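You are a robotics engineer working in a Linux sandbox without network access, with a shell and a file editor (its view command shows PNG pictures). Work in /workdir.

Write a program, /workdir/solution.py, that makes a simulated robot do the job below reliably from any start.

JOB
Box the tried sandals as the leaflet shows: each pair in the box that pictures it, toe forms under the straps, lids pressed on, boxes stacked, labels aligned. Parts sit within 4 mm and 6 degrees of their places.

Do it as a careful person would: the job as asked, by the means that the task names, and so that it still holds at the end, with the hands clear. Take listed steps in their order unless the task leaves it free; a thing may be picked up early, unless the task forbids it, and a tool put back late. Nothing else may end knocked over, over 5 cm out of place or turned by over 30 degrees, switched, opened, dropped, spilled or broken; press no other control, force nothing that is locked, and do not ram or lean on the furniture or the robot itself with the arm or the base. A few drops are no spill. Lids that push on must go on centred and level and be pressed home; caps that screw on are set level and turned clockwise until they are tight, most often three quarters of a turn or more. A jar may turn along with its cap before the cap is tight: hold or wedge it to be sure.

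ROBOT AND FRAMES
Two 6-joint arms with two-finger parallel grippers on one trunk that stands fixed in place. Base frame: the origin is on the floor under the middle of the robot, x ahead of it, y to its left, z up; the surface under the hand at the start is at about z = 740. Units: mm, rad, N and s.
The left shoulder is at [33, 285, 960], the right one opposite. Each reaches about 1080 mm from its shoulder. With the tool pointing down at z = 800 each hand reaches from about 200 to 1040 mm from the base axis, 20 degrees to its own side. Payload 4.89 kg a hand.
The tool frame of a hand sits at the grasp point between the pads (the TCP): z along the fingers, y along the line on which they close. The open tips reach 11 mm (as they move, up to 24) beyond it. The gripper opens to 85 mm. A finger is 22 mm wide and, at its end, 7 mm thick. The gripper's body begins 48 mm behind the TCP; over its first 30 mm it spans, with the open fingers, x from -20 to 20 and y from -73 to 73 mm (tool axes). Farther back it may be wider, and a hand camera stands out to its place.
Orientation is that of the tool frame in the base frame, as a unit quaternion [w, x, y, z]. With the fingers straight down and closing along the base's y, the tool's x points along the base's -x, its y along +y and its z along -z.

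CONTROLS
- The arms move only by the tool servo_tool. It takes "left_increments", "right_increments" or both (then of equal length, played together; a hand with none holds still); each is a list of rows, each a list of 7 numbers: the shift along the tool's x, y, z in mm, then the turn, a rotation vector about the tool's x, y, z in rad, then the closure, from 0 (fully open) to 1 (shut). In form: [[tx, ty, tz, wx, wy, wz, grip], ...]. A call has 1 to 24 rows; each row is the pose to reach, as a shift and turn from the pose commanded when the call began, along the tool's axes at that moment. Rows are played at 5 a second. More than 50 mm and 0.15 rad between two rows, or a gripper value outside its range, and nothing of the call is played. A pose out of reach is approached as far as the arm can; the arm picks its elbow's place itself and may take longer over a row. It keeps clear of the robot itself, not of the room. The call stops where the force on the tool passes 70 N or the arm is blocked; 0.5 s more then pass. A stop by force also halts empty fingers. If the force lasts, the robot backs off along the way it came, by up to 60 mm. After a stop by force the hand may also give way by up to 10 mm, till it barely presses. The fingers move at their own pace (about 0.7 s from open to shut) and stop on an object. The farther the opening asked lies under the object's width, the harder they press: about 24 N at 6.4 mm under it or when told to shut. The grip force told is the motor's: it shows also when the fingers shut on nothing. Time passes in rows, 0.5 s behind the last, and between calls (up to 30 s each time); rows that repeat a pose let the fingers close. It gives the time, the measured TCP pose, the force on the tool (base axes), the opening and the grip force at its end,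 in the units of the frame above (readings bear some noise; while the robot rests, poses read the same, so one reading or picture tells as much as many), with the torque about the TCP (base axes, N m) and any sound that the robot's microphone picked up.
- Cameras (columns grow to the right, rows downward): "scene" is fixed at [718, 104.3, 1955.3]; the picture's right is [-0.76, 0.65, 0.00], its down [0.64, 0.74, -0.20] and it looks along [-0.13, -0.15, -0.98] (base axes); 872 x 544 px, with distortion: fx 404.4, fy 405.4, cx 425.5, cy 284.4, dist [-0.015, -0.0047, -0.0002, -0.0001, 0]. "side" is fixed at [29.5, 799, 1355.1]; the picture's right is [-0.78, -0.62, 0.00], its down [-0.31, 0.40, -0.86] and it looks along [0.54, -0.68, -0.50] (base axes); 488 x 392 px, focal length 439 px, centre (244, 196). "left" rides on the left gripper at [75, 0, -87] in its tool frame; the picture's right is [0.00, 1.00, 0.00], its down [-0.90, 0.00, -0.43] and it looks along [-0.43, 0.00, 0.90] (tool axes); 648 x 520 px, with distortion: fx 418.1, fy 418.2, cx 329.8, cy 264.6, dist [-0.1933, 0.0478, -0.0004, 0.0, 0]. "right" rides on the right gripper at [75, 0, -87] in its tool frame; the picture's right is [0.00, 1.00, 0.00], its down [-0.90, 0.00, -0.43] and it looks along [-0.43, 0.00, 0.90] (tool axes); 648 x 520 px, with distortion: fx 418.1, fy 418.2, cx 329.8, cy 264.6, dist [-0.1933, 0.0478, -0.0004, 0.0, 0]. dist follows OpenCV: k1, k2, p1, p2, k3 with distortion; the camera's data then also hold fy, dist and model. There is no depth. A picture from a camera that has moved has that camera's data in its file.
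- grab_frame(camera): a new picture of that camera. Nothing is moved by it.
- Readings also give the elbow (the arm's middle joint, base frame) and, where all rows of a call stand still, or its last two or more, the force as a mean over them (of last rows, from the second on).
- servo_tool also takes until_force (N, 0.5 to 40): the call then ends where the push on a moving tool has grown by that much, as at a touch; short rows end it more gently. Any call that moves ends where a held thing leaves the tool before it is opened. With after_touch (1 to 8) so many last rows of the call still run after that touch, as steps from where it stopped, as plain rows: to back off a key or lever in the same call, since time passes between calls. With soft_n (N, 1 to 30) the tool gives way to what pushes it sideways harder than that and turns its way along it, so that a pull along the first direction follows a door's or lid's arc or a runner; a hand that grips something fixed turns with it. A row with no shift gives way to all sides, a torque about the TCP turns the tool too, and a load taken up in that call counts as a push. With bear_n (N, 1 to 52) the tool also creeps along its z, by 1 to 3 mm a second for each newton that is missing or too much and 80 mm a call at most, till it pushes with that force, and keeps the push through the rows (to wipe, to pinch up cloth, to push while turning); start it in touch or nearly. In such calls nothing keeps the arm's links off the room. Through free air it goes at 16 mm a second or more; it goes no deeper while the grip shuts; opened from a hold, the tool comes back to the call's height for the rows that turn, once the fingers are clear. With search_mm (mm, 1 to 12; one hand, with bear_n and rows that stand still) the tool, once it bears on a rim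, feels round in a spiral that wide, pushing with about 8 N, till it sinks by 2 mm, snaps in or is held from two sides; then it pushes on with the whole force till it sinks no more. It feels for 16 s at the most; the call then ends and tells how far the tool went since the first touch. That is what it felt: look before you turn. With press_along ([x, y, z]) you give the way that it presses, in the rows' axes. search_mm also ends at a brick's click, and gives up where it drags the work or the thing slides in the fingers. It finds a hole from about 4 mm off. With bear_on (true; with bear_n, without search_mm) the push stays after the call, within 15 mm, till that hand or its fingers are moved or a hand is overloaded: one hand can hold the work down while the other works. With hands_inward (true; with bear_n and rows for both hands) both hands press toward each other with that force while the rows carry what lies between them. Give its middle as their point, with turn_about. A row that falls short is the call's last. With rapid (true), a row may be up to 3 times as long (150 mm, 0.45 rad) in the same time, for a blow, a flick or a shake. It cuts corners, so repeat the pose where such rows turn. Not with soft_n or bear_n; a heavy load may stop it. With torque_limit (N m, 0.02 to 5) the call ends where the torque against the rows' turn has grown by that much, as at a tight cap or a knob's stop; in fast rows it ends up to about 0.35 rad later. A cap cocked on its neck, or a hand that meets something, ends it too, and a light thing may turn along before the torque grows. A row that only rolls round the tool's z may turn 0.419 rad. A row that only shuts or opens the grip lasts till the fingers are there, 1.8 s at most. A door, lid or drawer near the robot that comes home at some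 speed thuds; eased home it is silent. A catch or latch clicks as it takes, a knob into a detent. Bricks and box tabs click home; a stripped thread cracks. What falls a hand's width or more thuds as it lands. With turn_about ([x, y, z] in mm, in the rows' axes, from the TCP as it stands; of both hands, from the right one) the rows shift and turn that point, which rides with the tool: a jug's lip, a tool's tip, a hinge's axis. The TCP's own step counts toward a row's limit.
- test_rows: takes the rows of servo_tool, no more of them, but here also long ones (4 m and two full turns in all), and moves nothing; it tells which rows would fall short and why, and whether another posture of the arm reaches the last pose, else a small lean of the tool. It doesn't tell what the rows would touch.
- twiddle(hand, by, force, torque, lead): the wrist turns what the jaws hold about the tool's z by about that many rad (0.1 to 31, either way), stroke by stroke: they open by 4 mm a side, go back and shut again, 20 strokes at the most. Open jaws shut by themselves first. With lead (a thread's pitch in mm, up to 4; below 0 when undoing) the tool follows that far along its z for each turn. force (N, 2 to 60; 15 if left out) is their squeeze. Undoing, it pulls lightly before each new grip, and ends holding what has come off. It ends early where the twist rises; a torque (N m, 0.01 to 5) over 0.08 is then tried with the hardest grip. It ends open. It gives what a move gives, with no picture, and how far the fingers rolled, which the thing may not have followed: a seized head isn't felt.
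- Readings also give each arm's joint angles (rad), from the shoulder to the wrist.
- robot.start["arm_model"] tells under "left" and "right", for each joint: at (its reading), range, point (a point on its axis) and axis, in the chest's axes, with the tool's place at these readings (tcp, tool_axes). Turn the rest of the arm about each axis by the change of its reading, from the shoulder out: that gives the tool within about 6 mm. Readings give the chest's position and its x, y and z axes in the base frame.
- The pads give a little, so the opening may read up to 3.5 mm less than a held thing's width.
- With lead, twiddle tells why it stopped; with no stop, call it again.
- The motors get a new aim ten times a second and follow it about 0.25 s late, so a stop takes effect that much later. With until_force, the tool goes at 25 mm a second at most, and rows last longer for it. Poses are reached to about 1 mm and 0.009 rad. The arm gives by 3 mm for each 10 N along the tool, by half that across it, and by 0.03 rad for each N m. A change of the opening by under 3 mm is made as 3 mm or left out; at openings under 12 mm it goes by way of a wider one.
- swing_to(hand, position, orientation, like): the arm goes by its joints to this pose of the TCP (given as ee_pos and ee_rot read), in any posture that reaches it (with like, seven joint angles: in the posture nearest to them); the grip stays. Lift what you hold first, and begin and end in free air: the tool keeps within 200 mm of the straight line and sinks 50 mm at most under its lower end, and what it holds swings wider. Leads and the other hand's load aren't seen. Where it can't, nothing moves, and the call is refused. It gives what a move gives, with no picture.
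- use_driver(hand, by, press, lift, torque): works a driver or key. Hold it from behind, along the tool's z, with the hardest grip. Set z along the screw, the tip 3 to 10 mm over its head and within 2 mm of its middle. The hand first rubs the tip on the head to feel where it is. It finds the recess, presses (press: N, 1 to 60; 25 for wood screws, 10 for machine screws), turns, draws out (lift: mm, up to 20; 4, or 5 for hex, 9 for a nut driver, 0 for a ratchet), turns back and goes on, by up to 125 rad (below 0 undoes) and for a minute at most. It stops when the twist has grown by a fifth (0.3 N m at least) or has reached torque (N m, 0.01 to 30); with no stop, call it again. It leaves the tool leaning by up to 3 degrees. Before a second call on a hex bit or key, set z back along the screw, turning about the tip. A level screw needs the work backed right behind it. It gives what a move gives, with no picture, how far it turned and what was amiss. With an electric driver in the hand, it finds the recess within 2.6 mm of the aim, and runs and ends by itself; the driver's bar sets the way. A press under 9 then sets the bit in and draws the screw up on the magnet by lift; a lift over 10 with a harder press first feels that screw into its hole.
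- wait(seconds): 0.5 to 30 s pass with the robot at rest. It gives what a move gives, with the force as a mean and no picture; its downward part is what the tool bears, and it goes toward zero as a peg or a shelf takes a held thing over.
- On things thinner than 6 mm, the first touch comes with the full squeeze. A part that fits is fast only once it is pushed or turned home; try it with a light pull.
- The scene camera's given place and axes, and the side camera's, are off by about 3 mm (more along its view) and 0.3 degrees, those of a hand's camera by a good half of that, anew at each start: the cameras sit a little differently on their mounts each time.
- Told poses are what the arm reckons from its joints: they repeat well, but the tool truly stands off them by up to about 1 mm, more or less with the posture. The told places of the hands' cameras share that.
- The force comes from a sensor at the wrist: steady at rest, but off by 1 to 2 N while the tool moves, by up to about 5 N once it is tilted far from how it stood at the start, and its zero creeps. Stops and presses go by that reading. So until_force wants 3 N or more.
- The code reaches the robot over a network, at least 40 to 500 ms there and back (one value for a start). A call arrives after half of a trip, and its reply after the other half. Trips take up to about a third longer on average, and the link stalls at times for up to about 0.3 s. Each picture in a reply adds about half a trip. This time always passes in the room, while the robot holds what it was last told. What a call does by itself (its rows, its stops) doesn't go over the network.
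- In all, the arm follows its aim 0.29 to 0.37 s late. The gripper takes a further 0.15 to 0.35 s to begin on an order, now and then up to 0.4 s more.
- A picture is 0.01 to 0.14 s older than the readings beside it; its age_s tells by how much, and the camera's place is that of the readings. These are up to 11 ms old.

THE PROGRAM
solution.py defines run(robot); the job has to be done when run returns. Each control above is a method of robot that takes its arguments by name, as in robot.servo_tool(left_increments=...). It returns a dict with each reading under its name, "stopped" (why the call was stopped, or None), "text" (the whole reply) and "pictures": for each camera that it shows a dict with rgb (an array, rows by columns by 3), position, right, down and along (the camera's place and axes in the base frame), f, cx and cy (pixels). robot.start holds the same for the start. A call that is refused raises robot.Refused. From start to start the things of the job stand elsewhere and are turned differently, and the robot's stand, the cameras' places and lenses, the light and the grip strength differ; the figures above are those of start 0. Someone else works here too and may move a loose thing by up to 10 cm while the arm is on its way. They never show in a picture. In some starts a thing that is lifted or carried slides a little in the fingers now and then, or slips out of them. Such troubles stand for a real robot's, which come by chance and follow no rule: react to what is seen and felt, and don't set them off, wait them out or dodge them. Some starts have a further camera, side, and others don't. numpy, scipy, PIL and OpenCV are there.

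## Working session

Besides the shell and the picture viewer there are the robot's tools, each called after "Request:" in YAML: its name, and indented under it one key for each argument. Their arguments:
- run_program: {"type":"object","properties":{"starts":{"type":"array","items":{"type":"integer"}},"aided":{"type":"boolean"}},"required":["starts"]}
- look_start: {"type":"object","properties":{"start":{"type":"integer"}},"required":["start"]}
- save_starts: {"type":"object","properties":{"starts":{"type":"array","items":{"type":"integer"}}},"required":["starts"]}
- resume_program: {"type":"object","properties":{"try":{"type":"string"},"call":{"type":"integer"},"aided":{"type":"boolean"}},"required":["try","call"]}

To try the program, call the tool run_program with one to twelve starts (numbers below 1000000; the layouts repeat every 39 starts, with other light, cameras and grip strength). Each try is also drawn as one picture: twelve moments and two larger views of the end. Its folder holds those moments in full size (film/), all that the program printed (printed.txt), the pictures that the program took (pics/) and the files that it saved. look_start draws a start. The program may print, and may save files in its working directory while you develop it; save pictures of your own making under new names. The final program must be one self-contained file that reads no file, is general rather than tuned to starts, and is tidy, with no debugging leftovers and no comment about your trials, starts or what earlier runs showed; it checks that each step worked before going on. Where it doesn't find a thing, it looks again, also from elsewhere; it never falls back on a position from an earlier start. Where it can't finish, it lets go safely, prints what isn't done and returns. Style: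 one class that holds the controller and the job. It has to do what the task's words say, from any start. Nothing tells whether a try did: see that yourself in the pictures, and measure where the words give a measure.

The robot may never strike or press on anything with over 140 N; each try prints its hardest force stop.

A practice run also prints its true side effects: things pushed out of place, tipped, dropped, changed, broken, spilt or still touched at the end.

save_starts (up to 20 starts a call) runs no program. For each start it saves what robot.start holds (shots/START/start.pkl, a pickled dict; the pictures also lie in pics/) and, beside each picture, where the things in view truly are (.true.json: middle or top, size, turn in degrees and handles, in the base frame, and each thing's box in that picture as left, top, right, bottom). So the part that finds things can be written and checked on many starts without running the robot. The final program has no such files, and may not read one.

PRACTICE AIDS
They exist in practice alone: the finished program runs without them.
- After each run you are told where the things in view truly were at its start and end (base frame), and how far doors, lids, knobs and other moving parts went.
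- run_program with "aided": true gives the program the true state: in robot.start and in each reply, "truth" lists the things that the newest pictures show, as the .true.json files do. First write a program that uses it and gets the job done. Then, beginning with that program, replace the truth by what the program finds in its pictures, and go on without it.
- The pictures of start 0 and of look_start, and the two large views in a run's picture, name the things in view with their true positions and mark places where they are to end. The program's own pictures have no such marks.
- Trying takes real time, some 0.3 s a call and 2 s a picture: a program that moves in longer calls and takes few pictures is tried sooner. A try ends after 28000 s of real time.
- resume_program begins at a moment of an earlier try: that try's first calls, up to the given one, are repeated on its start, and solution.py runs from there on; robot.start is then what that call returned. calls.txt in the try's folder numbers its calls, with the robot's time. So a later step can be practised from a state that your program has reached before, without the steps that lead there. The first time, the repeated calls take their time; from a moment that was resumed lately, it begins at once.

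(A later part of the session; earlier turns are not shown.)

View /workdir/runs/073_start78/film.png

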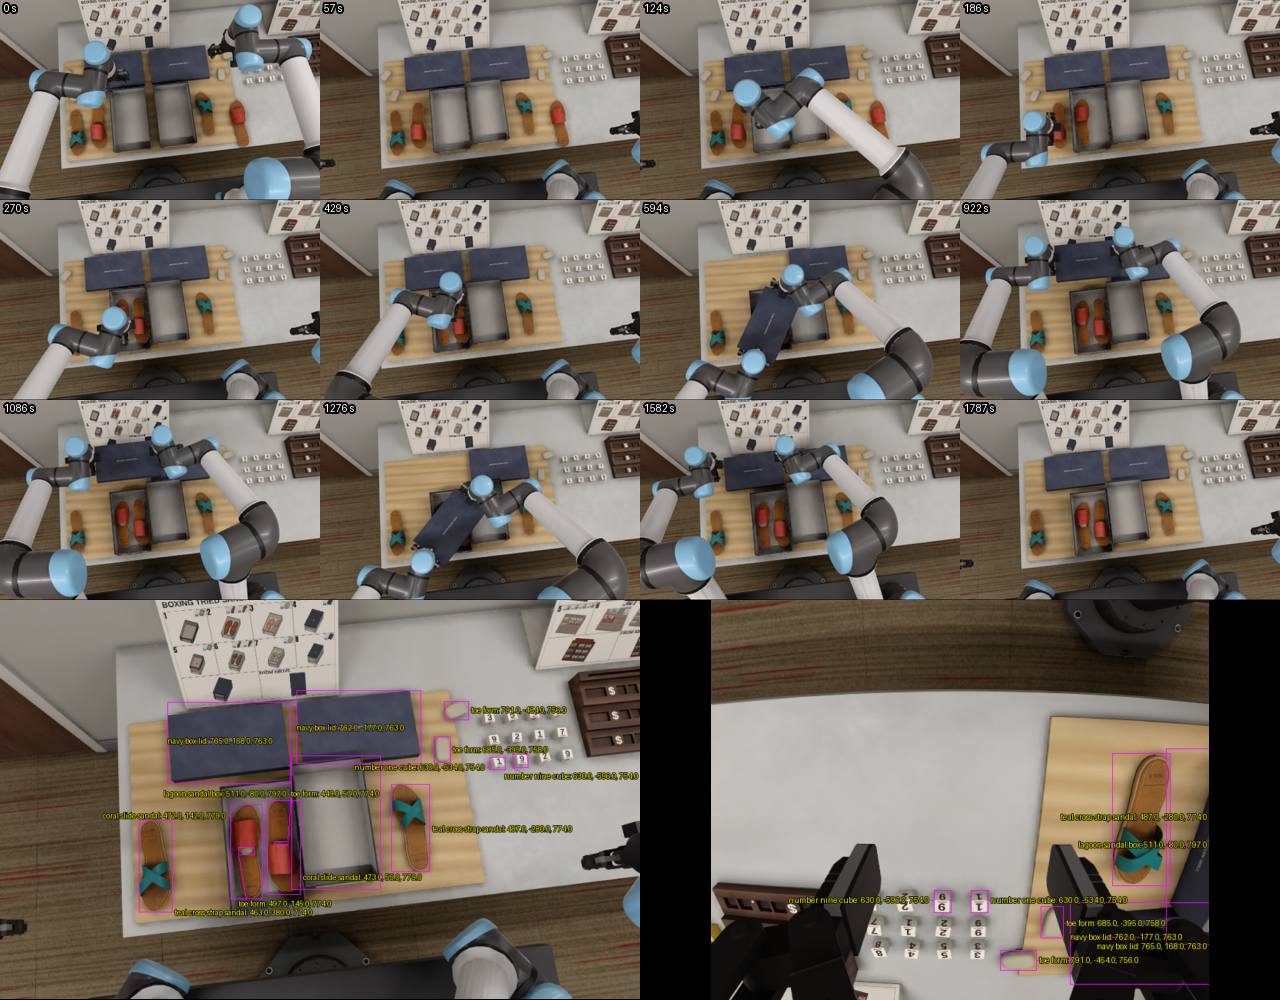

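```bash
cd /workdir && wc -l sol.py && cmp sol.py solution.py && sed -n 1,420p sol.py
```

```text
1182 sol.py
"""Boxes two pairs of sandals with their toe forms, closes the boxes and stacks them.

A pose is (x, y, z, yaw, pitch, roll) in mm and degrees, of the middle of a thing's underside.
A box's x points away from its label, a sandal's toward its toe, a lid's and a toe form's along their length.
Things are found by their colours and measured by fitting their outlines to pictures of the hand cameras.
"""
import re
from contextlib import suppress
from itertools import cycle
from types import SimpleNamespace

import cv2
import numpy as np
from scipy.interpolate import CubicSpline
from scipy.spatial.transform import Rotation

HANDS = ('left', 'right')
SIDE = {'left': 1, 'right': -1}
ARM_BASE = {hand: np.array([60.0, 420.0 * SIDE[hand], 960.0]) for hand in HANDS}
ARM_OFFSET = 133.0
DOWN = np.diag([-1.0, 1.0, -1.0])
CAMERA = np.array([75.0, 0.0, -87.0])
WIDE_OPEN = 85.3
USUAL_GREY = (0.04, -0.07, 5.0)

BOARD = 749.0
BOX_FLOOR, BOX_HEIGHT, LID_SEAT, LID_HEIGHT = 4.0, 96.0, 70.0, 28.0
SANDAL_BERTH = 6.0
LID_LEAN, WALL_LEAN = 10.0, 17.0

# A toe form's stations along its sandal, and across it for the left (1) and the right (-1) foot.
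FORM_START, FORM_ENTERED, FORM_HOME = -58.5, 13.0, 23.5
FORM_OVERHANGING = {1: -8.7, -1: -10.0}
FORM_OUTWARD = {1: 1.6, -1: -1.6}

# How far a fit may stray from its guess, in each part of the pose.
FREE = (15, 15, 12, 10, 10, 10)
LEVEL = (15, 15, 0.01, 10, 0.01, 0.01)


# Geometry

def vec(*values):
    return np.array(values, float)


def unit(vector):
    return vector / np.linalg.norm(vector)


def wrap(angle, period=360.0):
    return (angle + period / 2) % period - period / 2


def turn(yaw=0.0, pitch=0.0, roll=0.0):
    return Rotation.from_euler('ZYX', [yaw, pitch, roll], degrees=True).as_matrix()


def rotation_between(first, second):
    return Rotation.from_matrix(second @ first.T).as_rotvec()


def frame(point, axes):
    return np.append(point, Rotation.from_matrix(axes).as_euler('ZYX', degrees=True))


def world(pose, points):
    return np.asarray(points, float) @ turn(*pose[3:]).T + pose[:3]


def compose(parent, pose):
    return frame(world(parent, pose[:3]), turn(*parent[3:]) @ turn(*pose[3:]))


def relative(parent, pose):
    axes = turn(*parent[3:]).T
    return frame(axes @ (pose[:3] - parent[:3]), axes @ turn(*pose[3:]))


def level(pose, z):
    return vec(*pose[:2], z, pose[3], 0, 0)


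def facing(shape, pose, yaw):
    """The pose, turned by half where the shape looks the same that way and its x then lies nearer to the yaw."""
    flip = shape.period == 180 and abs(wrap(pose[3] - yaw)) > 90
    return compose(pose, vec(0, 0, 0, 180 * flip, 0, 0))


def tilt(pose):
    return np.degrees(np.arccos(min(turn(*pose[3:])[2, 2], 1)))


def apart(first, second):
    return np.linalg.norm(first[:2] - second[:2])


def tip_length(opening):
    """How far the finger tips reach beyond the grasp point."""
    return np.sqrt(57.5 ** 2 - (opening / 2 - 5.5) ** 2) - 33


# Colours

def ramp(values, low, high):
    return np.clip((values - low) / (high - low), 0, 1)


# Shares from 0 to 1, by log(red / green), log(blue / green) and log(green), all taken against the boxes' grey.
COLOURS = {
    'navy': lambda u, v, g: (np.maximum(ramp(v, 0.05, 0.12), ramp(-g, 0.9, 1.3) * ramp(v, -0.16, -0.08))
                             * ramp(u, -0.4, -0.25) * ramp(-u, -0.25, -0.15)),
    'grey': lambda u, v, g: ramp(-np.abs(u / 2 - v - 0.03), -0.2, -0.14) * ramp(g, -1.5, -1.1),
    'beige': lambda u, v, g: ramp(u / 2 - v, 0.03, 0.06) * ramp(v - u / 2, -0.24, -0.16) * ramp(g, -1.1, -0.7),
    'sole': lambda u, v, g: ramp(u, 0.22, 0.32) * ramp(-v - u, -0.1, 0.05),
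    'coral': lambda u, v, g: ramp(u, 0.35, 0.5) * ramp(u + v, 0.1, 0.3),
    'teal': lambda u, v, g: ramp(-u, 0.2, 0.35),
}


def colour(name, tone):
    return COLOURS[name](*np.moveaxis(tone, -1, 0))


# Shapes. The fields of a shape are:
#   rough, fine   the outlines that a fit begins and ends with, each as (cue, points)
#   proof         the share of its outline that a fit must find
#   layers        what a search looks for, each as (colour, weight, outline, stroke or 0 to fill)
#   grips         the ways to take it, the best first
#   play, swings  how it may shift and pitch in the fingers; sag is the room that this takes below it
#   least_slide   the smallest such shift that is made up for

def rectangle(length, width, z):
    return vec((1, 1, 1), (-1, 1, 1), (-1, -1, 1), (1, -1, 1)) * (length / 2, width / 2, z)


def oval(length, width, z):
    angles = np.linspace(0, 2 * np.pi, 48, endpoint=False)
    circle = np.column_stack([np.cos(angles), np.sin(angles), 0 * angles])
    return np.sign(circle) * np.abs(circle) ** 0.6 * (length / 2, width / 2, 0) + (0, 0, z)


def footbed(x):
    return np.interp(x, (-55, 20), (15.4, 11.7))


def on_footbed(x, y, yaw):
    """The pose of a toe form in its sandal's frame."""
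    heel, toe = footbed(x - 25), footbed(x + 25)
    return vec(x, y, (heel + toe) / 2 + 0.4, yaw, np.degrees((heel - toe) / 50), 0)


def make_grip(place, opening, squeeze, width, soft=None):
    """The tool's x, y, z and yaw in a thing's frame, and the opening that it comes with, asks for and then reads.

    soft is the free length of a part that the fingers shorten.
    """
    return SimpleNamespace(pose=vec(*place, 0, 0), opening=opening, squeeze=squeeze, width=width, soft=soft)


def sandal_shape(strap, foot):
    """The shape of the left (foot 1) or right (foot -1) sandal of a pair, built round its stitch line."""
    knots = vec((-110.9, 6.0), (-83.5, 20.2), (-66.8, 21.5), (-14.9, 26.7), (2.4, 29.2), (36.6, 32.8), (69.6, 29.3),
                (85.0, 23.2), (110.9, -12.5), (94.3, -26.9), (52.9, -31.9), (44.9, -32.0), (29.0, -27.3),
                (-23.1, -16.0), (-49.5, -19.3), (-83.1, -19.7), (-91.1, -19.2), (-110.3, -7.5), (-110.9, 6.0))
    run = np.append(0, np.cumsum(np.linalg.norm(np.diff(knots, axis=0), axis=1)))
    spline = CubicSpline(run, knots * (1 if strap == 'coral' else 230 / 239), bc_type='periodic')
    marks = np.linspace(0, run[-1], 120, endpoint=False)

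    def outline(margin):
        x, y = (spline(marks) + margin * spline(marks, 1)[:, ::-1] * (-1, 1)).T
        return np.column_stack([x, y * foot, footbed(x)])

    if strap == 'coral':
        crown = rectangle(56, 40, 45) + (35, 0, 0)
        grips = [make_grip((35.5, 0, 49, yaw + 4 * foot), 85, 54.8, 62.8, soft=70.3) for yaw in (90, -90)]
    else:
        crown = oval(22, 22, 47) + (32, 0, 0)
        grips = [make_grip((31, 3 * foot, 49, yaw - 1.2 * foot), 85, 30.4, 38.4, soft=43.2) for yaw in (90, -90)]
    return SimpleNamespace(
        name=f"{strap} {'left' if foot > 0 else 'right'} sandal", foot=foot, period=360, proof=0.42,
        rough=('footbed', outline(4.5)), fine=('stitch', outline(0)),
        layers=[('sole', 0.4, outline(-1), 0), ('sole', -0.3, outline(13), 2), (strap, 0.3, crown, 0)],
        grips=grips, play=(1, 6, 4, 3, 1.5, 5), swings=(0, -7, -14, -21, -28, 7), sag=35, least_slide=0.7)


def plain_shape(name, cue, rings, **more):
    outline = (cue, np.vstack(rings))
    return SimpleNamespace(name=name, period=180, rough=outline, fine=outline, **more)


def variant(shape, **changes):
    return SimpleNamespace(**{**vars(shape), **changes})


def squashed(shape, grip, width):
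    """The shape as it looks in the fingers."""
    if not grip.soft:
        return shape
    middle, scale = vec(grip.pose[0], 0, 0), vec(width / grip.soft, 1, 1)
    rough, fine = ((cue, middle + (points - middle) * scale) for cue, points in (shape.rough, shape.fine))
    return variant(shape, rough=rough, fine=fine)


BY_WALL = make_grip((0, -86, 70, 0), 26, 0, 3)
BY_ENDS = make_grip((0, 0, 17.5, 90), 83, 64, 68.3, soft=69)
BY_FLANKS = make_grip((0, 0, 26, 0), 54, 35.3, 38.8)

BOX = plain_shape(
    'box', 'lining', [rectangle(295.4, 169.2, 82)], proof=0.6,
    layers=[('navy', 0.3, rectangle(298, 172, BOX_HEIGHT), 1), ('grey', 0.5, rectangle(268, 146, BOX_HEIGHT), 3),
            ('grey', -0.2, rectangle(298, 172, BOX_HEIGHT), 1)],
    grips=[BY_WALL], play=(6, 3, 6, 2, 5, 5), swings=(0,), sag=20, least_slide=2.5)
WALLS = plain_shape('box', 'outside', [rectangle(299, 173.4, z) for z in (0, BOX_HEIGHT)])
LID = plain_shape(
    'lid', 'outside', [rectangle(306.4, 180.4, z) for z in (0, LID_HEIGHT)], proof=0.65,
    layers=[('navy', 0.3, rectangle(296, 170, LID_HEIGHT), 0), ('navy', 0.4, rectangle(296, 170, LID_HEIGHT), 2),
            ('navy', -0.3, rectangle(326, 200, LID_HEIGHT), 2)])
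CLOSED = variant(LID, name='closed box', proof=0.45)
FORM = plain_shape(
    'toe form', 'form',
    [oval(70 - inset, 41.3 - inset, z) for inset, z in ((0, 2.5), (0, 7), (4.5, 14), (7.5, 17), (15, 18))], proof=0.6,
    layers=[('beige', 0.55, oval(60, 31, 13), 0), ('beige', -0.45, oval(86, 57, 13), 2)],
    grips=[BY_ENDS, BY_FLANKS], play=(0.3, 6, 3, 1, 0.5, 1), swings=(0,), sag=0, least_slide=2.5)
TUCKED_FORM = plain_shape('toe form', 'shaded', [FORM.fine[1]])


def best_of(fits):
    return max(fits, key=lambda fit: fit[1])


class Packer:
    """Controls the robot and does the job."""

    def __init__(self, robot):
        self.robot = robot
        self.state = robot.start
        self.aim = {hand: self.tool(hand) for hand in HANDS}
        self.opening = {hand: WIDE_OPEN for hand in HANDS}
        self.mount = {hand: np.zeros(6) for hand in HANDS}
        self.white = {hand: vec(*USUAL_GREY) for hand in HANDS}
        self.ceiling = BOARD + BOX_HEIGHT + 2  # the top of the highest thing on the board
        self.coral = self.lagoon = None
        self.overview = []  # pictures of the whole board
        self.settled = []  # shapes and poses of things that a search is to pass over
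        self.vacated = []  # free places on the board
        self.base = {}  # the upper box's place, as each hand's camera sees it
        self.load = None  # what one hand holds
        self.lid_route = []  # the way that a lid between the hands has come
        self.lid_fast = False

    # Arms

    def tool(self, hand):
        w, x, y, z = self.state[hand + '_ee_rot']
        return vec(*self.state[hand + '_ee_pos']), Rotation.from_quat([x, y, z, w]).as_matrix()

    def force(self, hand):
        return vec(*self.state[hand + '_force'])

    def width(self, hand):
        return self.state[hand + '_width']

    @staticmethod
    def heading(hand, point):
        """The tool's yaw at which the wrist is in the middle of its range."""
        x, y = point[:2] - ARM_BASE[hand][:2]
        return np.degrees(np.arctan2(y, x) + SIDE[hand] * np.arcsin(ARM_OFFSET / max(np.hypot(x, y), 140)))

    def reachable(self, hand, point, axes=DOWN):
        """The point, drawn toward the arm's base as far as the reach demands."""
        point = vec(*point)
        while True:
            x, y, z = point - 242 * axes[:, 2] - ARM_BASE[hand]
            if np.hypot(np.sqrt(max(x * x + y * y - ARM_OFFSET ** 2, 100 ** 2)) - 100, z) < 800:
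                return point
            point -= turn(self.heading(hand, point)) @ vec(4, 0, 0)

    def leaned(self, hand, pose):
        """The tool's pose, leaned outward as far as it takes to come that near to the arm's base."""
        lean = np.interp(apart(pose, ARM_BASE[hand]), (165, 195, 228, 284), (30, 20, 10, 0))
        heading = self.heading(hand, pose)
        return frame(pose[:3], turn(heading, lean) @ turn(-heading) @ turn(*pose[3:]))

    def line(self, hand, start, goal, step=40.0, count=1):
        """Tool poses from start to goal, turning the way round that the wrist allows."""
        ends = [frame(point, axes @ DOWN) for point, axes in (start, goal)]
        for end in ends:
            end[3] = self.heading(hand, end) + wrap(end[3] - self.heading(hand, end))
        change = ends[1] - ends[0]
        count = int(np.ceil(max(count, np.linalg.norm(change[:3]) / step, np.linalg.norm(change[3:]) / 7.5)))
        poses = [ends[0] + change * k / count for k in range(1, count + 1)]
        return [(pose[:3], turn(*pose[3:]) @ DOWN) for pose in poses]

    def row(self, hand, shift, rotation=(0, 0, 0)):
        axes = self.aim[hand][1]
        closure = np.clip(1 - self.opening[hand] / WIDE_OPEN, 0, 1)
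        return [float(value) for value in (*axes.T @ shift, *axes.T @ rotation, closure)]

    def servo(self, rows, **options):
        try:
            self.state = self.robot.servo_tool(**{hand + '_increments': rows[hand] for hand in rows}, **options)
        except self.robot.Refused as refusal:
            raise RuntimeError(f'a move was refused: {refusal}') from refusal
        for sound in re.findall(r'\b(snap|pop)\b', self.state['text']):
            self.lid_fast = sound == 'snap'
        for hand in rows:
            point, axes = self.tool(hand)
            force = self.force(hand)
            give = vec(0.15, 0.15, 0.3) * force * (np.abs(force) > 3)
            self.aim[hand] = point - give, axes
        if self.state['stopped'] and 'until_force' not in options:
            raise RuntimeError(self.state['stopped'])

    def play(self, paths, **options):
        """Follows a path with each hand named; tells whether a touch ended it early."""
        def rows(hand, path):
            start, start_axes = self.aim[hand]
            return [self.row(hand, point - start, rotation_between(start_axes, axes)) for point, axes in path]

        length = max(map(len, paths.values()))
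        size = int(np.ceil(length / np.ceil(length / 24)))
        for first in range(0, length, size):
            self.servo({hand: rows(hand, path[first:first + size]) for hand, path in paths.items()}, **options)
            if self.state['stopped']:
                return True
        return False

    def move(self, goals, step=40.0, **options):
        count = max(len(self.line(hand, self.aim[hand], goal, step)) for hand, goal in goals.items())
        paths = {hand: self.line(hand, self.aim[hand], goal, step, count) for hand, goal in goals.items()}
        return self.play({hand: path + path[-1:] for hand, path in paths.items()}, **options)

    def travel(self, goals, hanging=25.0):
        """Goes up, across and down, so that what hangs under the tool passes over everything."""
        def lifted(hand, point, axes):
            height = self.ceiling + hanging + 18
            return (self.reachable(hand, (*point[:2], height), axes) if point[2] < height else point), axes

        routes = {hand: [self.aim[hand], lifted(hand, *self.aim[hand]), lifted(hand, *goal), goal]
                  for hand, goal in goals.items()}
        step = 30.0 if self.load else 45.0
        paths = {hand: [] for hand in goals}
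        for leg in range(3):
            count = max(len(self.line(hand, *route[leg:leg + 2], step)) for hand, route in routes.items())
            for hand, route in routes.items():
                paths[hand] += self.line(hand, *route[leg:leg + 2], step, count)
        self.play({hand: path + path[-1:] * 3 for hand, path in paths.items()})

    def set_opening(self, hand, opening):
        self.opening[hand] = opening
        self.play({hand: [self.aim[hand]] * 3})

    def let_go(self, hand, opening):
        if opening != self.opening[hand]:
            self.set_opening(hand, opening)
        point, axes = self.aim[hand]
        self.move({hand: (point - 30 * axes[:, 2], axes)}, step=10)

    def park(self, *hands):
        goals = {hand: (vec(330, 560 * SIDE[hand], 1080), DOWN) for hand in hands}
        goals = {hand: goal for hand, goal in goals.items() if np.linalg.norm(self.aim[hand][0] - goal[0]) > 10}
        if goals:
            self.travel(goals)

    # Pictures

    def picture(self, hand):
        """A hand camera's picture as logarithmic tones, with the fingers blanked out."""
        shot = self.robot.grab_frame(camera=hand)['pictures'][hand]
        left, _, right = np.linalg.svd(vec(shot['right'], shot['down'], shot['along']))
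        smooth = cv2.GaussianBlur(shot['rgb'].astype(np.float32), (0, 0), 0.7)
        red, green, blue = np.log(smooth + 4).transpose(2, 0, 1)
        view = SimpleNamespace(hand=hand, origin=vec(*shot['position']), axes=left @ right,
                               focal=vec(shot['f'], shot.get('fy', shot['f'])), centre=vec(shot['cx'], shot['cy']),
                               lens=shot.get('dist', [0] * 5), tone=np.dstack([red - green, blue - green, green]))
        point, axes = self.tool(hand)
        gap, tip = self.width(hand) / 2, tip_length(self.width(hand))
        pad = (gap - 2, tip + 2), (gap + 9, tip + 2), (gap - 2, tip - 42), (gap + 14, tip - 42)
        link = (gap - 2, tip - 40), (gap + 22, tip - 40), (66, -66), (gap / 2, -66)
        for side in (1, -1):
            for half, section in ((12, pad), (14, link)):
                corners = vec(*[(x, side * y, z) for x in (-half, half) for y, z in section])
                self.blank(view, point + corners @ axes.T)
        return view

    def blank(self, view, points):
        pixels = np.clip(self.project(view, points), -3000, 3000)
        cv2.fillConvexPoly(view.tone, cv2.convexHull(pixels.astype(np.int32)), (np.nan,) * 3)

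    def look_from(self, hand, camera, yaw):
        self.park(*(other for other in HANDS if other != hand))
        axes = turn(yaw) @ DOWN
        point = camera - axes @ CAMERA
        point[2] = max(point[2], self.ceiling + 43)
        self.travel({hand: (self.reachable(hand, point), axes)})
        return self.picture(hand)

    def look_at(self, hand, point, distance, yaw):
        distance = max(distance, self.ceiling + 130 - point[2])
        return self.look_from(hand, point[:3] + turn(yaw) @ vec(-0.22, 0, 1) * distance, yaw)

    def rays(self, view, points):
        local = world(self.mount[view.hand], (points - view.origin) @ view.axes.T)
        return local[..., :2] / np.maximum(local[..., 2:], 1)

    def project(self, view, points):
        rays = self.rays(view, points)
        k1, k2, p1, p2, k3 = view.lens
        square = np.minimum((rays ** 2).sum(-1, keepdims=True), 2.0)
        radial = 1 + square * (k1 + square * (k2 + square * k3))
        bent = rays * (radial + 2 * rays @ vec([p2], [p1])) + square * (p2, p1)
        return bent * view.focal + view.centre

    def sample(self, view, pixels):
        maps = pixels.reshape(len(pixels), -1, 2).astype(np.float32)
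        tone = cv2.remap(view.tone, maps, None, cv2.INTER_LINEAR, borderValue=(np.nan,) * 3)
        return tone.reshape(*pixels.shape[:-1], 3) - self.white[view.hand]

    def patch(self, view, pose, half_length, half_width, z):
```

```bash
cd /workdir && sed -n 420,820p sol.py
```

```text
    def patch(self, view, pose, half_length, half_width, z):
        """The tones that a picture shows on a level rectangle in a thing's frame."""
        x, y = np.meshgrid(np.arange(-half_length, half_length, 4), np.arange(-half_width, half_width, 4))
        return self.sample(view, self.project(view, world(pose, np.dstack([x, y, 0 * x + z]))))

    @staticmethod
    def evidence(cue, tone):
        """Strength of a cue along profiles that run outward across an outline; 1 is just enough."""
        def at(shift):
            return tone[:, 4 + shift:tone.shape[1] - 4 + shift]

        lighter = (np.exp(at(1)[..., 2]) - np.exp(at(-1)[..., 2])) / 0.06
        if cue == 'outside':
            warmer = np.maximum((at(1) - at(-1)) @ vec(0.5, -1, 0) / 0.12, 0) ** 0.3
            return np.maximum(lighter, warmer) * colour('navy', at(-2)) * (1 - colour('navy', at(3)))
        if cue == 'lining':
            return -lighter * colour('navy', at(2)) * (1 - colour('navy', at(-3)))
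        if cue == 'stitch':
            inner, middle, outer = (np.exp(at(shift) @ vec(0, 1, 1)) for shift in (-2, 0, 2))
            on_sole = colour('sole', at(-4)) * colour('sole', (at(3) + at(4)) / 2)
            return (2 * middle / (inner + outer) - 1) / 0.06 * on_sole
        uncovered = 1 - np.maximum(colour('coral', at(4)), colour('teal', at(4)))
        if cue == 'footbed':
            sole_ends = colour('sole', at(-3)) * (1 - colour('sole', at(4)))
            return (at(-1) - at(1))[..., 0] / 0.05 * sole_ends * uncovered
        if cue == 'shaded':
            bare = 1 - np.maximum.reduce([colour(name, at(-4)) for name in ('sole', 'coral', 'teal')])
            return (at(-1) - at(1)) @ vec(0, 1, 1) / 0.1 * bare * uncovered
        step = (at(1) + at(2) - at(-1) - at(-2)) @ vec(0.25, -0.5, 0)
        warmth = at(-4) @ vec(0.5, -1, 0)
        pale = np.where(step > 0, ramp(-warmth, -0.32, -0.25), ramp(-warmth, -0.2, -0.15))
        return np.abs(step) / 0.035 * ramp(warmth, 0.03, 0.06) * pale * (1 - colour('beige', at(4))) * uncovered

    def trace(self, view, cue, corners, pose, reach):
        """Points of an outline that a picture shows, their normals and pixels there, and how many were in view."""
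        rays = self.rays(view, world(pose, corners)).astype(np.float32)
        solid = cue in ('outside', 'form', 'shaded')
        order = cv2.convexHull(rays, returnPoints=False)[:, 0] if solid else np.arange(len(rays))
        sense = np.sign(cv2.contourArea(rays[order], oriented=True))
        order = np.append(order, order[0])
        run = np.append(0, np.cumsum(np.linalg.norm(np.diff(rays[order], axis=0), axis=1)))
        marks = np.linspace(0, run[-1], int(np.clip(run[-1] / 0.012, 50, 900)), endpoint=False)
        points, ahead = (np.column_stack([np.interp(marks + lead, run, axis) for axis in corners[order].T])
                         for lead in (0, 0.001))
        pixels = self.project(view, world(pose, points))
        along = self.project(view, world(pose, ahead)) - pixels
        along /= np.linalg.norm(along, axis=1, keepdims=True) + 1e-9
        normals = along[:, ::-1] * (sense, -sense)
        offsets = np.arange(-reach - 5, reach + 6)
        grid = (pixels[:, None, None] + offsets[:, None, None] * normals[:, None, None]
                + np.arange(-3, 4)[:, None] * along[:, None, None])
        strength = self.evidence(cue, self.sample(view, grid).mean(2))
        in_view = np.isfinite(strength[:, reach + 1]).sum()
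        strength = np.nan_to_num(strength)
        inner = strength[:, 1:-1]
        peaks = np.where((inner > 1) & (inner >= strength[:, :-2]) & (inner >= strength[:, 2:]), inner, 0)
        best = 1 + np.argmax(np.sqrt(peaks) / (1 + (offsets[5:-5] / reach) ** 2), axis=1)
        before, peak, after = (strength[np.arange(len(best)), best + k] for k in (-1, 0, 1))
        shift = best - reach - 1 + (after - before) / np.maximum(4 * peak - 2 * before - 2 * after, 1e-6)
        found = peaks.any(1)
        return points[found], normals[found], (pixels + shift[:, None] * normals)[found], in_view

    def fit(self, shape, guess, views, slack, calibrate=False):
        """The pose that lays a shape's outline on the pictures, and the least share of it that one of them shows."""
        hand = views[0].hand
        start = np.append(np.zeros(6), self.mount[hand] if calibrate else [])
        stiffness = np.diag(1 / vec(*slack, 2, 2, 2, 0.25, 0.25, 0.25)[:len(start)] ** 2)
        nudges = 0.01 * np.eye(len(start) + 1)[:, 1:]

        def errors(values):
            if calibrate:
                self.mount[hand] = values[6:]
            pose = compose(guess, values[:6])
            return [((self.project(view, world(pose, points)) - seen) * normals).sum(1)
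                    for view, points, normals, seen, _ in matches]

        values = start
        for reach in (20, 14, 9, 6, 4, 3, 3):
            outline = shape.rough if reach > 10 else shape.fine
            matches = [(view, *self.trace(view, *outline, compose(guess, values[:6]), reach)) for view in views]
            for scale in (reach / 3, reach / 6):
                error, *nudged = (np.concatenate(errors(values + nudge)) for nudge in nudges)
                slopes = (np.array(nudged) - error) / 0.01
                weighted = slopes * 0.25 / (1 + (error / scale) ** 2)
                gradient = weighted @ error + stiffness @ (values - start)
                values = values - np.linalg.solve(weighted @ slopes.T + stiffness, gradient)
        shares = [np.sum(np.abs(error) < 1.2) / max(match[-1], 30) for error, match in zip(errors(values), matches)]
        return compose(guess, values[:6]), min(shares)

    def measure(self, shape, guess, views, floor, rigour=1.0):
        """The pose of a thing near a guess, made exact where it lies level on the floor; None if it isn't there."""
        free, free_proof = self.fit(shape, guess, views, FREE)
        pose, proof = best_of(self.fit(shape, level(start, floor), views, LEVEL) for start in (guess, free))
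        doubt = 0.6 if shape is FORM and floor > BOARD + 10 else 0.8 if shape in (FORM, CLOSED) else 1
        if (tilt(free) > 2 or abs(free[2] - floor) > 3.5) and proof < doubt * free_proof:
            pose = free
        return pose if max(proof, free_proof) > rigour * shape.proof else None

    def chart(self, name, views, points):
        """A map from -1 to 1 of a colour at a grid of points; the steepest views count most."""
        total, weights = 0, 1e-4
        for view in views:
            share = colour(name, self.sample(view, self.project(view, points)))
            steep = ((view.origin[2] - points[..., 2]) / np.linalg.norm(view.origin - points, axis=-1)) ** 8
            total = total + np.nan_to_num(2 * share - 1) * steep
            weights = weights + np.isfinite(share) * steep
        return (total / weights).astype(np.float32)

    @staticmethod
    def stencil(corners, stroke):
        half = int(np.linalg.norm(corners, axis=1).max()) + 3
        image = np.zeros((2 * half + 1,) * 2, np.float32)
        drawn = [np.round((corners + half) * 16).astype(np.int32)]
        if stroke:
            cv2.polylines(image, drawn, True, 1, stroke, shift=4)
        else:
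            cv2.fillPoly(image, drawn, 1, shift=4)
        return image / image.sum()

    def search(self, shape, views, centre, radius):
        """Level poses round a centre, at its height, where the pictures show a shape's colours; the best first."""
        cell = 3.0
        span = np.arange(-radius - 165, radius + 166, cell)
        ground = np.stack([*np.meshgrid(centre[0] + span, centre[1] + span), np.full((len(span),) * 2, centre[2])], -1)
        charts = [self.chart(name, views, ground + (0, 0, corners[:, 2].mean()))
                  for name, _, corners, _ in shape.layers]
        best, best_yaw = np.full(ground.shape[:2], -1.0), np.zeros(ground.shape[:2])
        for yaw in range(0, shape.period, 10 if shape is FORM else 5):
            score = 0
            for chart, (_, weight, corners, stroke) in zip(charts, shape.layers):
                stencil = self.stencil((corners @ turn(yaw).T)[:, :2] / cell, stroke)
                score = score + weight * cv2.filter2D(chart, -1, stencil, borderType=cv2.BORDER_CONSTANT)
            best_yaw[score > best] = yaw
            best = np.maximum(best, score)
        best[np.abs(ground - centre[:3]).max(-1) > radius] = -1
        poses, enough = [], max(0.3, 0.7 * best.max())
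        while len(poses) < 6 and best.max() > enough:
            spot = np.unravel_index(best.argmax(), best.shape)
            poses.append(vec(*ground[spot], best_yaw[spot], 0, 0))
            best[np.linalg.norm(ground - ground[spot], axis=-1) < 0.9 * np.ptp(shape.fine[1][:, 1])] = -1
        return poses

    # Finding things

    def survey(self):
        self.overview = []
        for x, pitch in ((330, 0), (560, 0), (760, -6)):
            self.travel({hand: (vec(x, 250 * SIDE[hand], 1110), turn(0, pitch) @ DOWN) for hand in HANDS})
            self.overview += [self.picture(hand) for hand in HANDS]

    @staticmethod
    def nearer_hand(pose):
        return 'left' if pose[1] > 0 else 'right'

    def inspect(self, hand, shape, guess):
        """Looks at a thing from close by, following it if it lies aside; gives its pose, or None, and the picture."""
        for _ in range(3):
            if shape in (BOX, LID, CLOSED):
                yaw = guess[3] + 90 + 180 * round((self.heading(hand, guess) - guess[3] - 90) / 180)
                view = self.look_at(hand, world(guess, (0, 0, BOX_HEIGHT if shape is BOX else LID_HEIGHT)), 275, yaw)
            else:
                view = self.look_at(hand, guess, 250, guess[3] + self.grasp_for(hand, shape, shape.grips[0], guess)[3])
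            pose = self.measure(shape, guess, [view], guess[2])
            if pose is None:
                starts = self.search(shape, [view], guess, 130)
                poses = (self.measure(shape, start, [view], guess[2]) for start in starts)
                pose = next((pose for pose in poses if pose is not None and not self.is_settled(shape, pose)), None)
            if pose is None:
                break
            moved, guess = apart(pose, guess), facing(shape, pose, guess[3])
            if moved < 20:
                return guess, view
        return None, view

    def is_settled(self, shape, pose):
        return any(kind is shape and apart(pose, place) < 35 for kind, place in self.settled)

    def candidates(self, shape, guess, near, radius):
        """Places to look for a thing: where it should be, where the overview shows one, and where a new one does."""
        def shown(floor):
            poses = self.search(shape, self.overview, vec(*near[:2], floor), radius)
            return sorted((pose for pose in poses if not self.is_settled(shape, pose)), key=lambda p: apart(p, near))

        if guess is not None:
            yield guess
        yield from shown(BOARD)
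        self.survey()
        for floor in (BOARD, self.ceiling - BOX_HEIGHT - 2, self.ceiling - 20):
            yield from shown(floor)

    def find(self, shape, guess, near, hand=None, radius=700):
        """Gives the hand that saw a thing, its pose and the picture, and blanks the thing out of the overview."""
        for place in self.candidates(shape, guess, near, radius):
            looker = hand if hand and apart(place, near) < 150 else self.nearer_hand(place)
            pose, view = self.inspect(looker, shape, place)
            if pose is not None:
                for part in self.overview:
                    self.blank(part, world(pose, shape.rough[1]))
                return looker, facing(shape, pose, (near if guess is None else guess)[3]), view
        raise LookupError(f'no {shape.name} was found')

    def refresh(self, hand, thing):
        """Measures a box or a boxed sandal anew with this hand's camera."""
        thing.pose = self.find(thing.shape, thing.pose, thing.pose, hand, 130)[1]
        return thing.pose

    def read_label(self, box):
        """Turns a box's frame to have the label at its back; tells how much more coral than teal the label shows."""
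        hand = self.nearer_hand(box.pose)
        face = np.stack(np.meshgrid([-150], np.arange(-55, 56), np.arange(15, 70)), -1)[:, 0]
        for half_turn in (0, 180):
            pose = box.pose + (0, 0, 0, half_turn, 0, 0)
            camera = world(pose, (-235, 0, 260)) + (0, 70 * SIDE[hand], 0)
            view = self.look_from(hand, camera, pose[3])
            tone = self.sample(view, self.project(view, world(pose, face)))
            if np.nanmean(colour('navy', tone)) < 0.5:
                box.pose = pose
                return np.nanmean(colour('coral', tone) - colour('teal', tone))
        raise LookupError('no label was found on a box')

    def calibrate(self, hand, box):
        """Learns the camera's colour cast and how it sits on the hand, from views of the empty box."""
        views = []
        for distance, yaw in ((280, 90), (330, 0), (280, -90), (190, -90)):
            views.append(self.look_at(hand, world(box.pose, (0, 0, BOX_HEIGHT)), distance, box.pose[3] + yaw))
            box.pose = self.fit(BOX, box.pose, views, LEVEL)[0]
        self.white[hand] += np.nanmedian(self.patch(views[0], box.pose, 100, 50, BOX_FLOOR), (0, 1))
        box.pose, proof = self.fit(BOX, box.pose, views, LEVEL, calibrate=True)
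        if proof < 0.6:
            self.mount[hand], self.white[hand] = np.zeros(6), vec(*USUAL_GREY)
            raise RuntimeError('the views of the box do not agree')

    def find_boxes(self, retries=2):
        try:
            self.settled = []
            self.survey()
            for _ in range(2):
                self.settled.append((BOX, level(self.find(BOX, None, vec(450, 0, BOARD, 0, 0, 0))[1], BOARD)))
            boxes, self.settled = [SimpleNamespace(shape=BOX, pose=pose) for _, pose in self.settled], []
            self.lagoon, self.coral = sorted(boxes, key=self.read_label)
            for hand in HANDS:
                self.calibrate(hand, self.coral)
        except (RuntimeError, LookupError):
            if not retries:
                raise
            self.find_boxes(retries - 1)

    # Handling with one hand

    @staticmethod
    def tool_at(pose, rise=0.0):
        return pose[:3] + (0, 0, rise), turn(*pose[3:]) @ DOWN

    def tool_pose(self, hand):
        point, axes = self.tool(hand)
        return frame(point, axes @ DOWN)

    def grasp_for(self, hand, shape, grip, pose):
        """The tool's pose in a thing's frame, the other way round where the wrist demands it."""
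        grasp = grip.pose.copy()
        if grip is BY_WALL:
            grasp[1] *= np.sign(-SIDE[hand] * np.cos(np.radians(pose[3])))
        tool = compose(pose, grasp)
        if abs(wrap(tool[3] - self.heading(hand, tool))) > (165 if shape.period == 360 else 90):
            grasp[3] += 180
        return grasp

    def held_pose(self):
        return compose(self.tool_pose(self.load.hand), relative(self.load.grasp, np.zeros(6)))

    def holding(self):
        width = self.width(self.load.hand)
        return abs(width - self.load.grip.width) < 7 and width > self.opening[self.load.hand] + 1.2

    def pick(self, hand, shape, grip, pose, view, home):
        """Takes a thing after a last look, unless something is in the way; home is where to put it back if need be."""
        self.opening[hand] = grip.opening
        grasp = self.grasp_for(hand, shape, grip, pose)
        above = compose(pose, grasp)
        self.travel({hand: self.tool_at(level(above, above[2] + 55))})
        pose = self.measure(shape, pose, [view, self.picture(hand)], max(pose[2], BOARD), 0.5)
        if pose is None:
            raise RuntimeError(f'the {shape.name} has moved')
        tool = self.leaned(hand, compose(pose, grasp))
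        self.move({hand: self.tool_at(compose(tool, vec(0, 0, 45, 0, 0, 0)))})
        self.move({hand: self.tool_at(tool)}, step=5, until_force=6)
        if np.linalg.norm(self.tool(hand)[0] - tool[:3]) > 4:
            self.let_go(hand, grip.opening)
            return False
        self.set_opening(hand, grip.squeeze)
        self.load = SimpleNamespace(hand=hand, shape=shape, grip=grip, home=home, bias=np.zeros(6),
                                    grasp=relative(pose, self.tool_pose(hand)), hanging=grasp[2] + 8 + shape.sag)
        if shape in (FORM, BOX):
            self.load.bias = self.load_offset()
        else:
            self.check_load()
        return True

    def load_offset(self):
        """How far off its expected pose the held thing appears; nought for a form or box that can't be made out."""
        load = self.load
        if not self.holding():
            raise RuntimeError(f'the {load.shape.name} is not in the fingers')
        view = self.picture(load.hand)
        shape = squashed(load.shape, load.grip, self.width(load.hand))
        expected = compose(self.held_pose(), load.bias)
        pivot = load.grip.pose * (1, 1, 1, 0, 0, 0)
        starts = (compose(compose(expected, pivot + (0, 0, 0, 0, pitch, 0)), -pivot) for pitch in shape.swings)
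        pose, proof = best_of(self.fit(shape, start, [view], shape.play) for start in starts)
        if proof < 0.3 and load.shape not in (FORM, BOX):
            raise RuntimeError(f'the {shape.name} is not seen in the fingers')
        return relative(expected, pose) * (proof > shape.proof)

    def check_load(self):
        """Makes up for a slide of the held thing in the fingers."""
        slide = self.load_offset()
        if max(np.linalg.norm(slide[:3]), np.linalg.norm(slide[3:])) > self.load.shape.least_slide:
            self.load.grasp = relative(slide, self.load.grasp)

    def set_down(self, goal):
        """Carries the held thing to a goal, correcting for how it sits at each stage, and lets go of it there."""
        def over(rise, aside=0.0):
            return {hand: self.tool_at(compose(compose(goal, vec(0, aside, 0, 0, 0, 0)), load.grasp), rise)}

        load, hand = self.load, self.load.hand
        if load.grip is BY_ENDS and abs(wrap(load.grasp[3] - 90)) > 90:
            goal = compose(goal, vec(0, 0, 0, 180, 0, 0))
        hover, berth = self.ceiling + 22 - goal[2], 0 if load.shape in (FORM, BOX) else -SANDAL_BERTH
        self.travel(over(hover, berth), load.hanging)
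        for _ in range(3):
            self.check_load()
            self.move(over(hover, berth))
            if not self.move(over(9, berth), step=5, until_force=5):
                break
            if load.shape is BOX:
                load.grasp[2] = self.tool(hand)[0][2] - goal[2]
                break
            point, axes = self.aim[hand]
            self.move({hand: (point + (0, 0, goal[2] + hover - self.held_pose()[2]), axes)})
        else:
            raise RuntimeError(f'something is in the way of the {load.shape.name}')
        self.check_load()
        self.move(over(5), step=3, until_force=6)
        self.move(over(-0.3), step=2, until_force=5)
        self.release()

    def release(self):
        load, self.load = self.load, None
        self.let_go(load.hand, min(load.grip.width + 18, load.grip.opening))

    def put_back(self):
        """Returns what is still held to where it came from; tells where the thing was last held."""
        load, hand = self.load, self.load.hand
        tool = compose(load.home, load.grasp)
        if self.holding():
            try:
                self.travel({hand: self.tool_at(tool, 25 + load.shape.sag)}, load.hanging)
                self.move({hand: self.tool_at(tool)}, step=4, until_force=5)
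            except RuntimeError:
                if self.holding() and self.tool(hand)[0][2] > tool[2] + 30:
                    raise
        last = self.held_pose()
        self.release()
        return last

    def recover(self):
        """Empties the hands and lifts them clear; tells where a thing that they had was last held."""
        last = self.return_lid() if self.lid_route else self.put_back() if self.load else None
        self.move({hand: (self.reachable(hand, (*point[:2], max(point[2], self.ceiling + 45)), axes), axes)
                   for hand, (point, axes) in self.aim.items()})
        return last

    def install(self, shape, target, near, limits, guess=None):
        """Brings a thing to the goal that target(hand) measures, and takes it again until it is seen to lie there.

        limits are for x, y and yaw. Gives the hand that did it and the thing's pose.
        """
        hand, home, allowance, grips = None, None, np.zeros(6), cycle(shape.grips)
        grip = next(grips)
        for attempt in range(10):
            try:
                hand, pose, view = self.find(shape, guess, near, hand)
                guess, goal = pose, target(hand)
                error = relative(goal, pose)
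                error[3] = wrap(error[3], 180 if shape is FORM else 360)
                miss = np.linalg.norm(error[[0, 1, 3]] / limits)
                if miss < 1 + attempt / 8 and abs(error[2]) < 3 and tilt(error) < 5:
                    if home is not None and home[2] < BOARD + 3:
                        self.vacated.append(home)
                    return hand, pose
                allowance -= error * (0.5, 0.5, 0, 0.5, 0, 0) * (miss < 2.5)
                if home is None or apart(pose, goal) > 150:
                    home = pose
                if not self.pick(hand, shape, grip, pose, view, home):
                    grip = next(grips)
                elif grip is BY_FLANKS:
                    # The box has no room for this grip, so the form is first laid where its ends can be got at.
                    free = min(self.vacated or [home], key=lambda place: apart(place, pose))
                    grip, guess = next(grips), facing(FORM, level(free, BOARD), pose[3])
                    self.set_down(guess)
                else:
```

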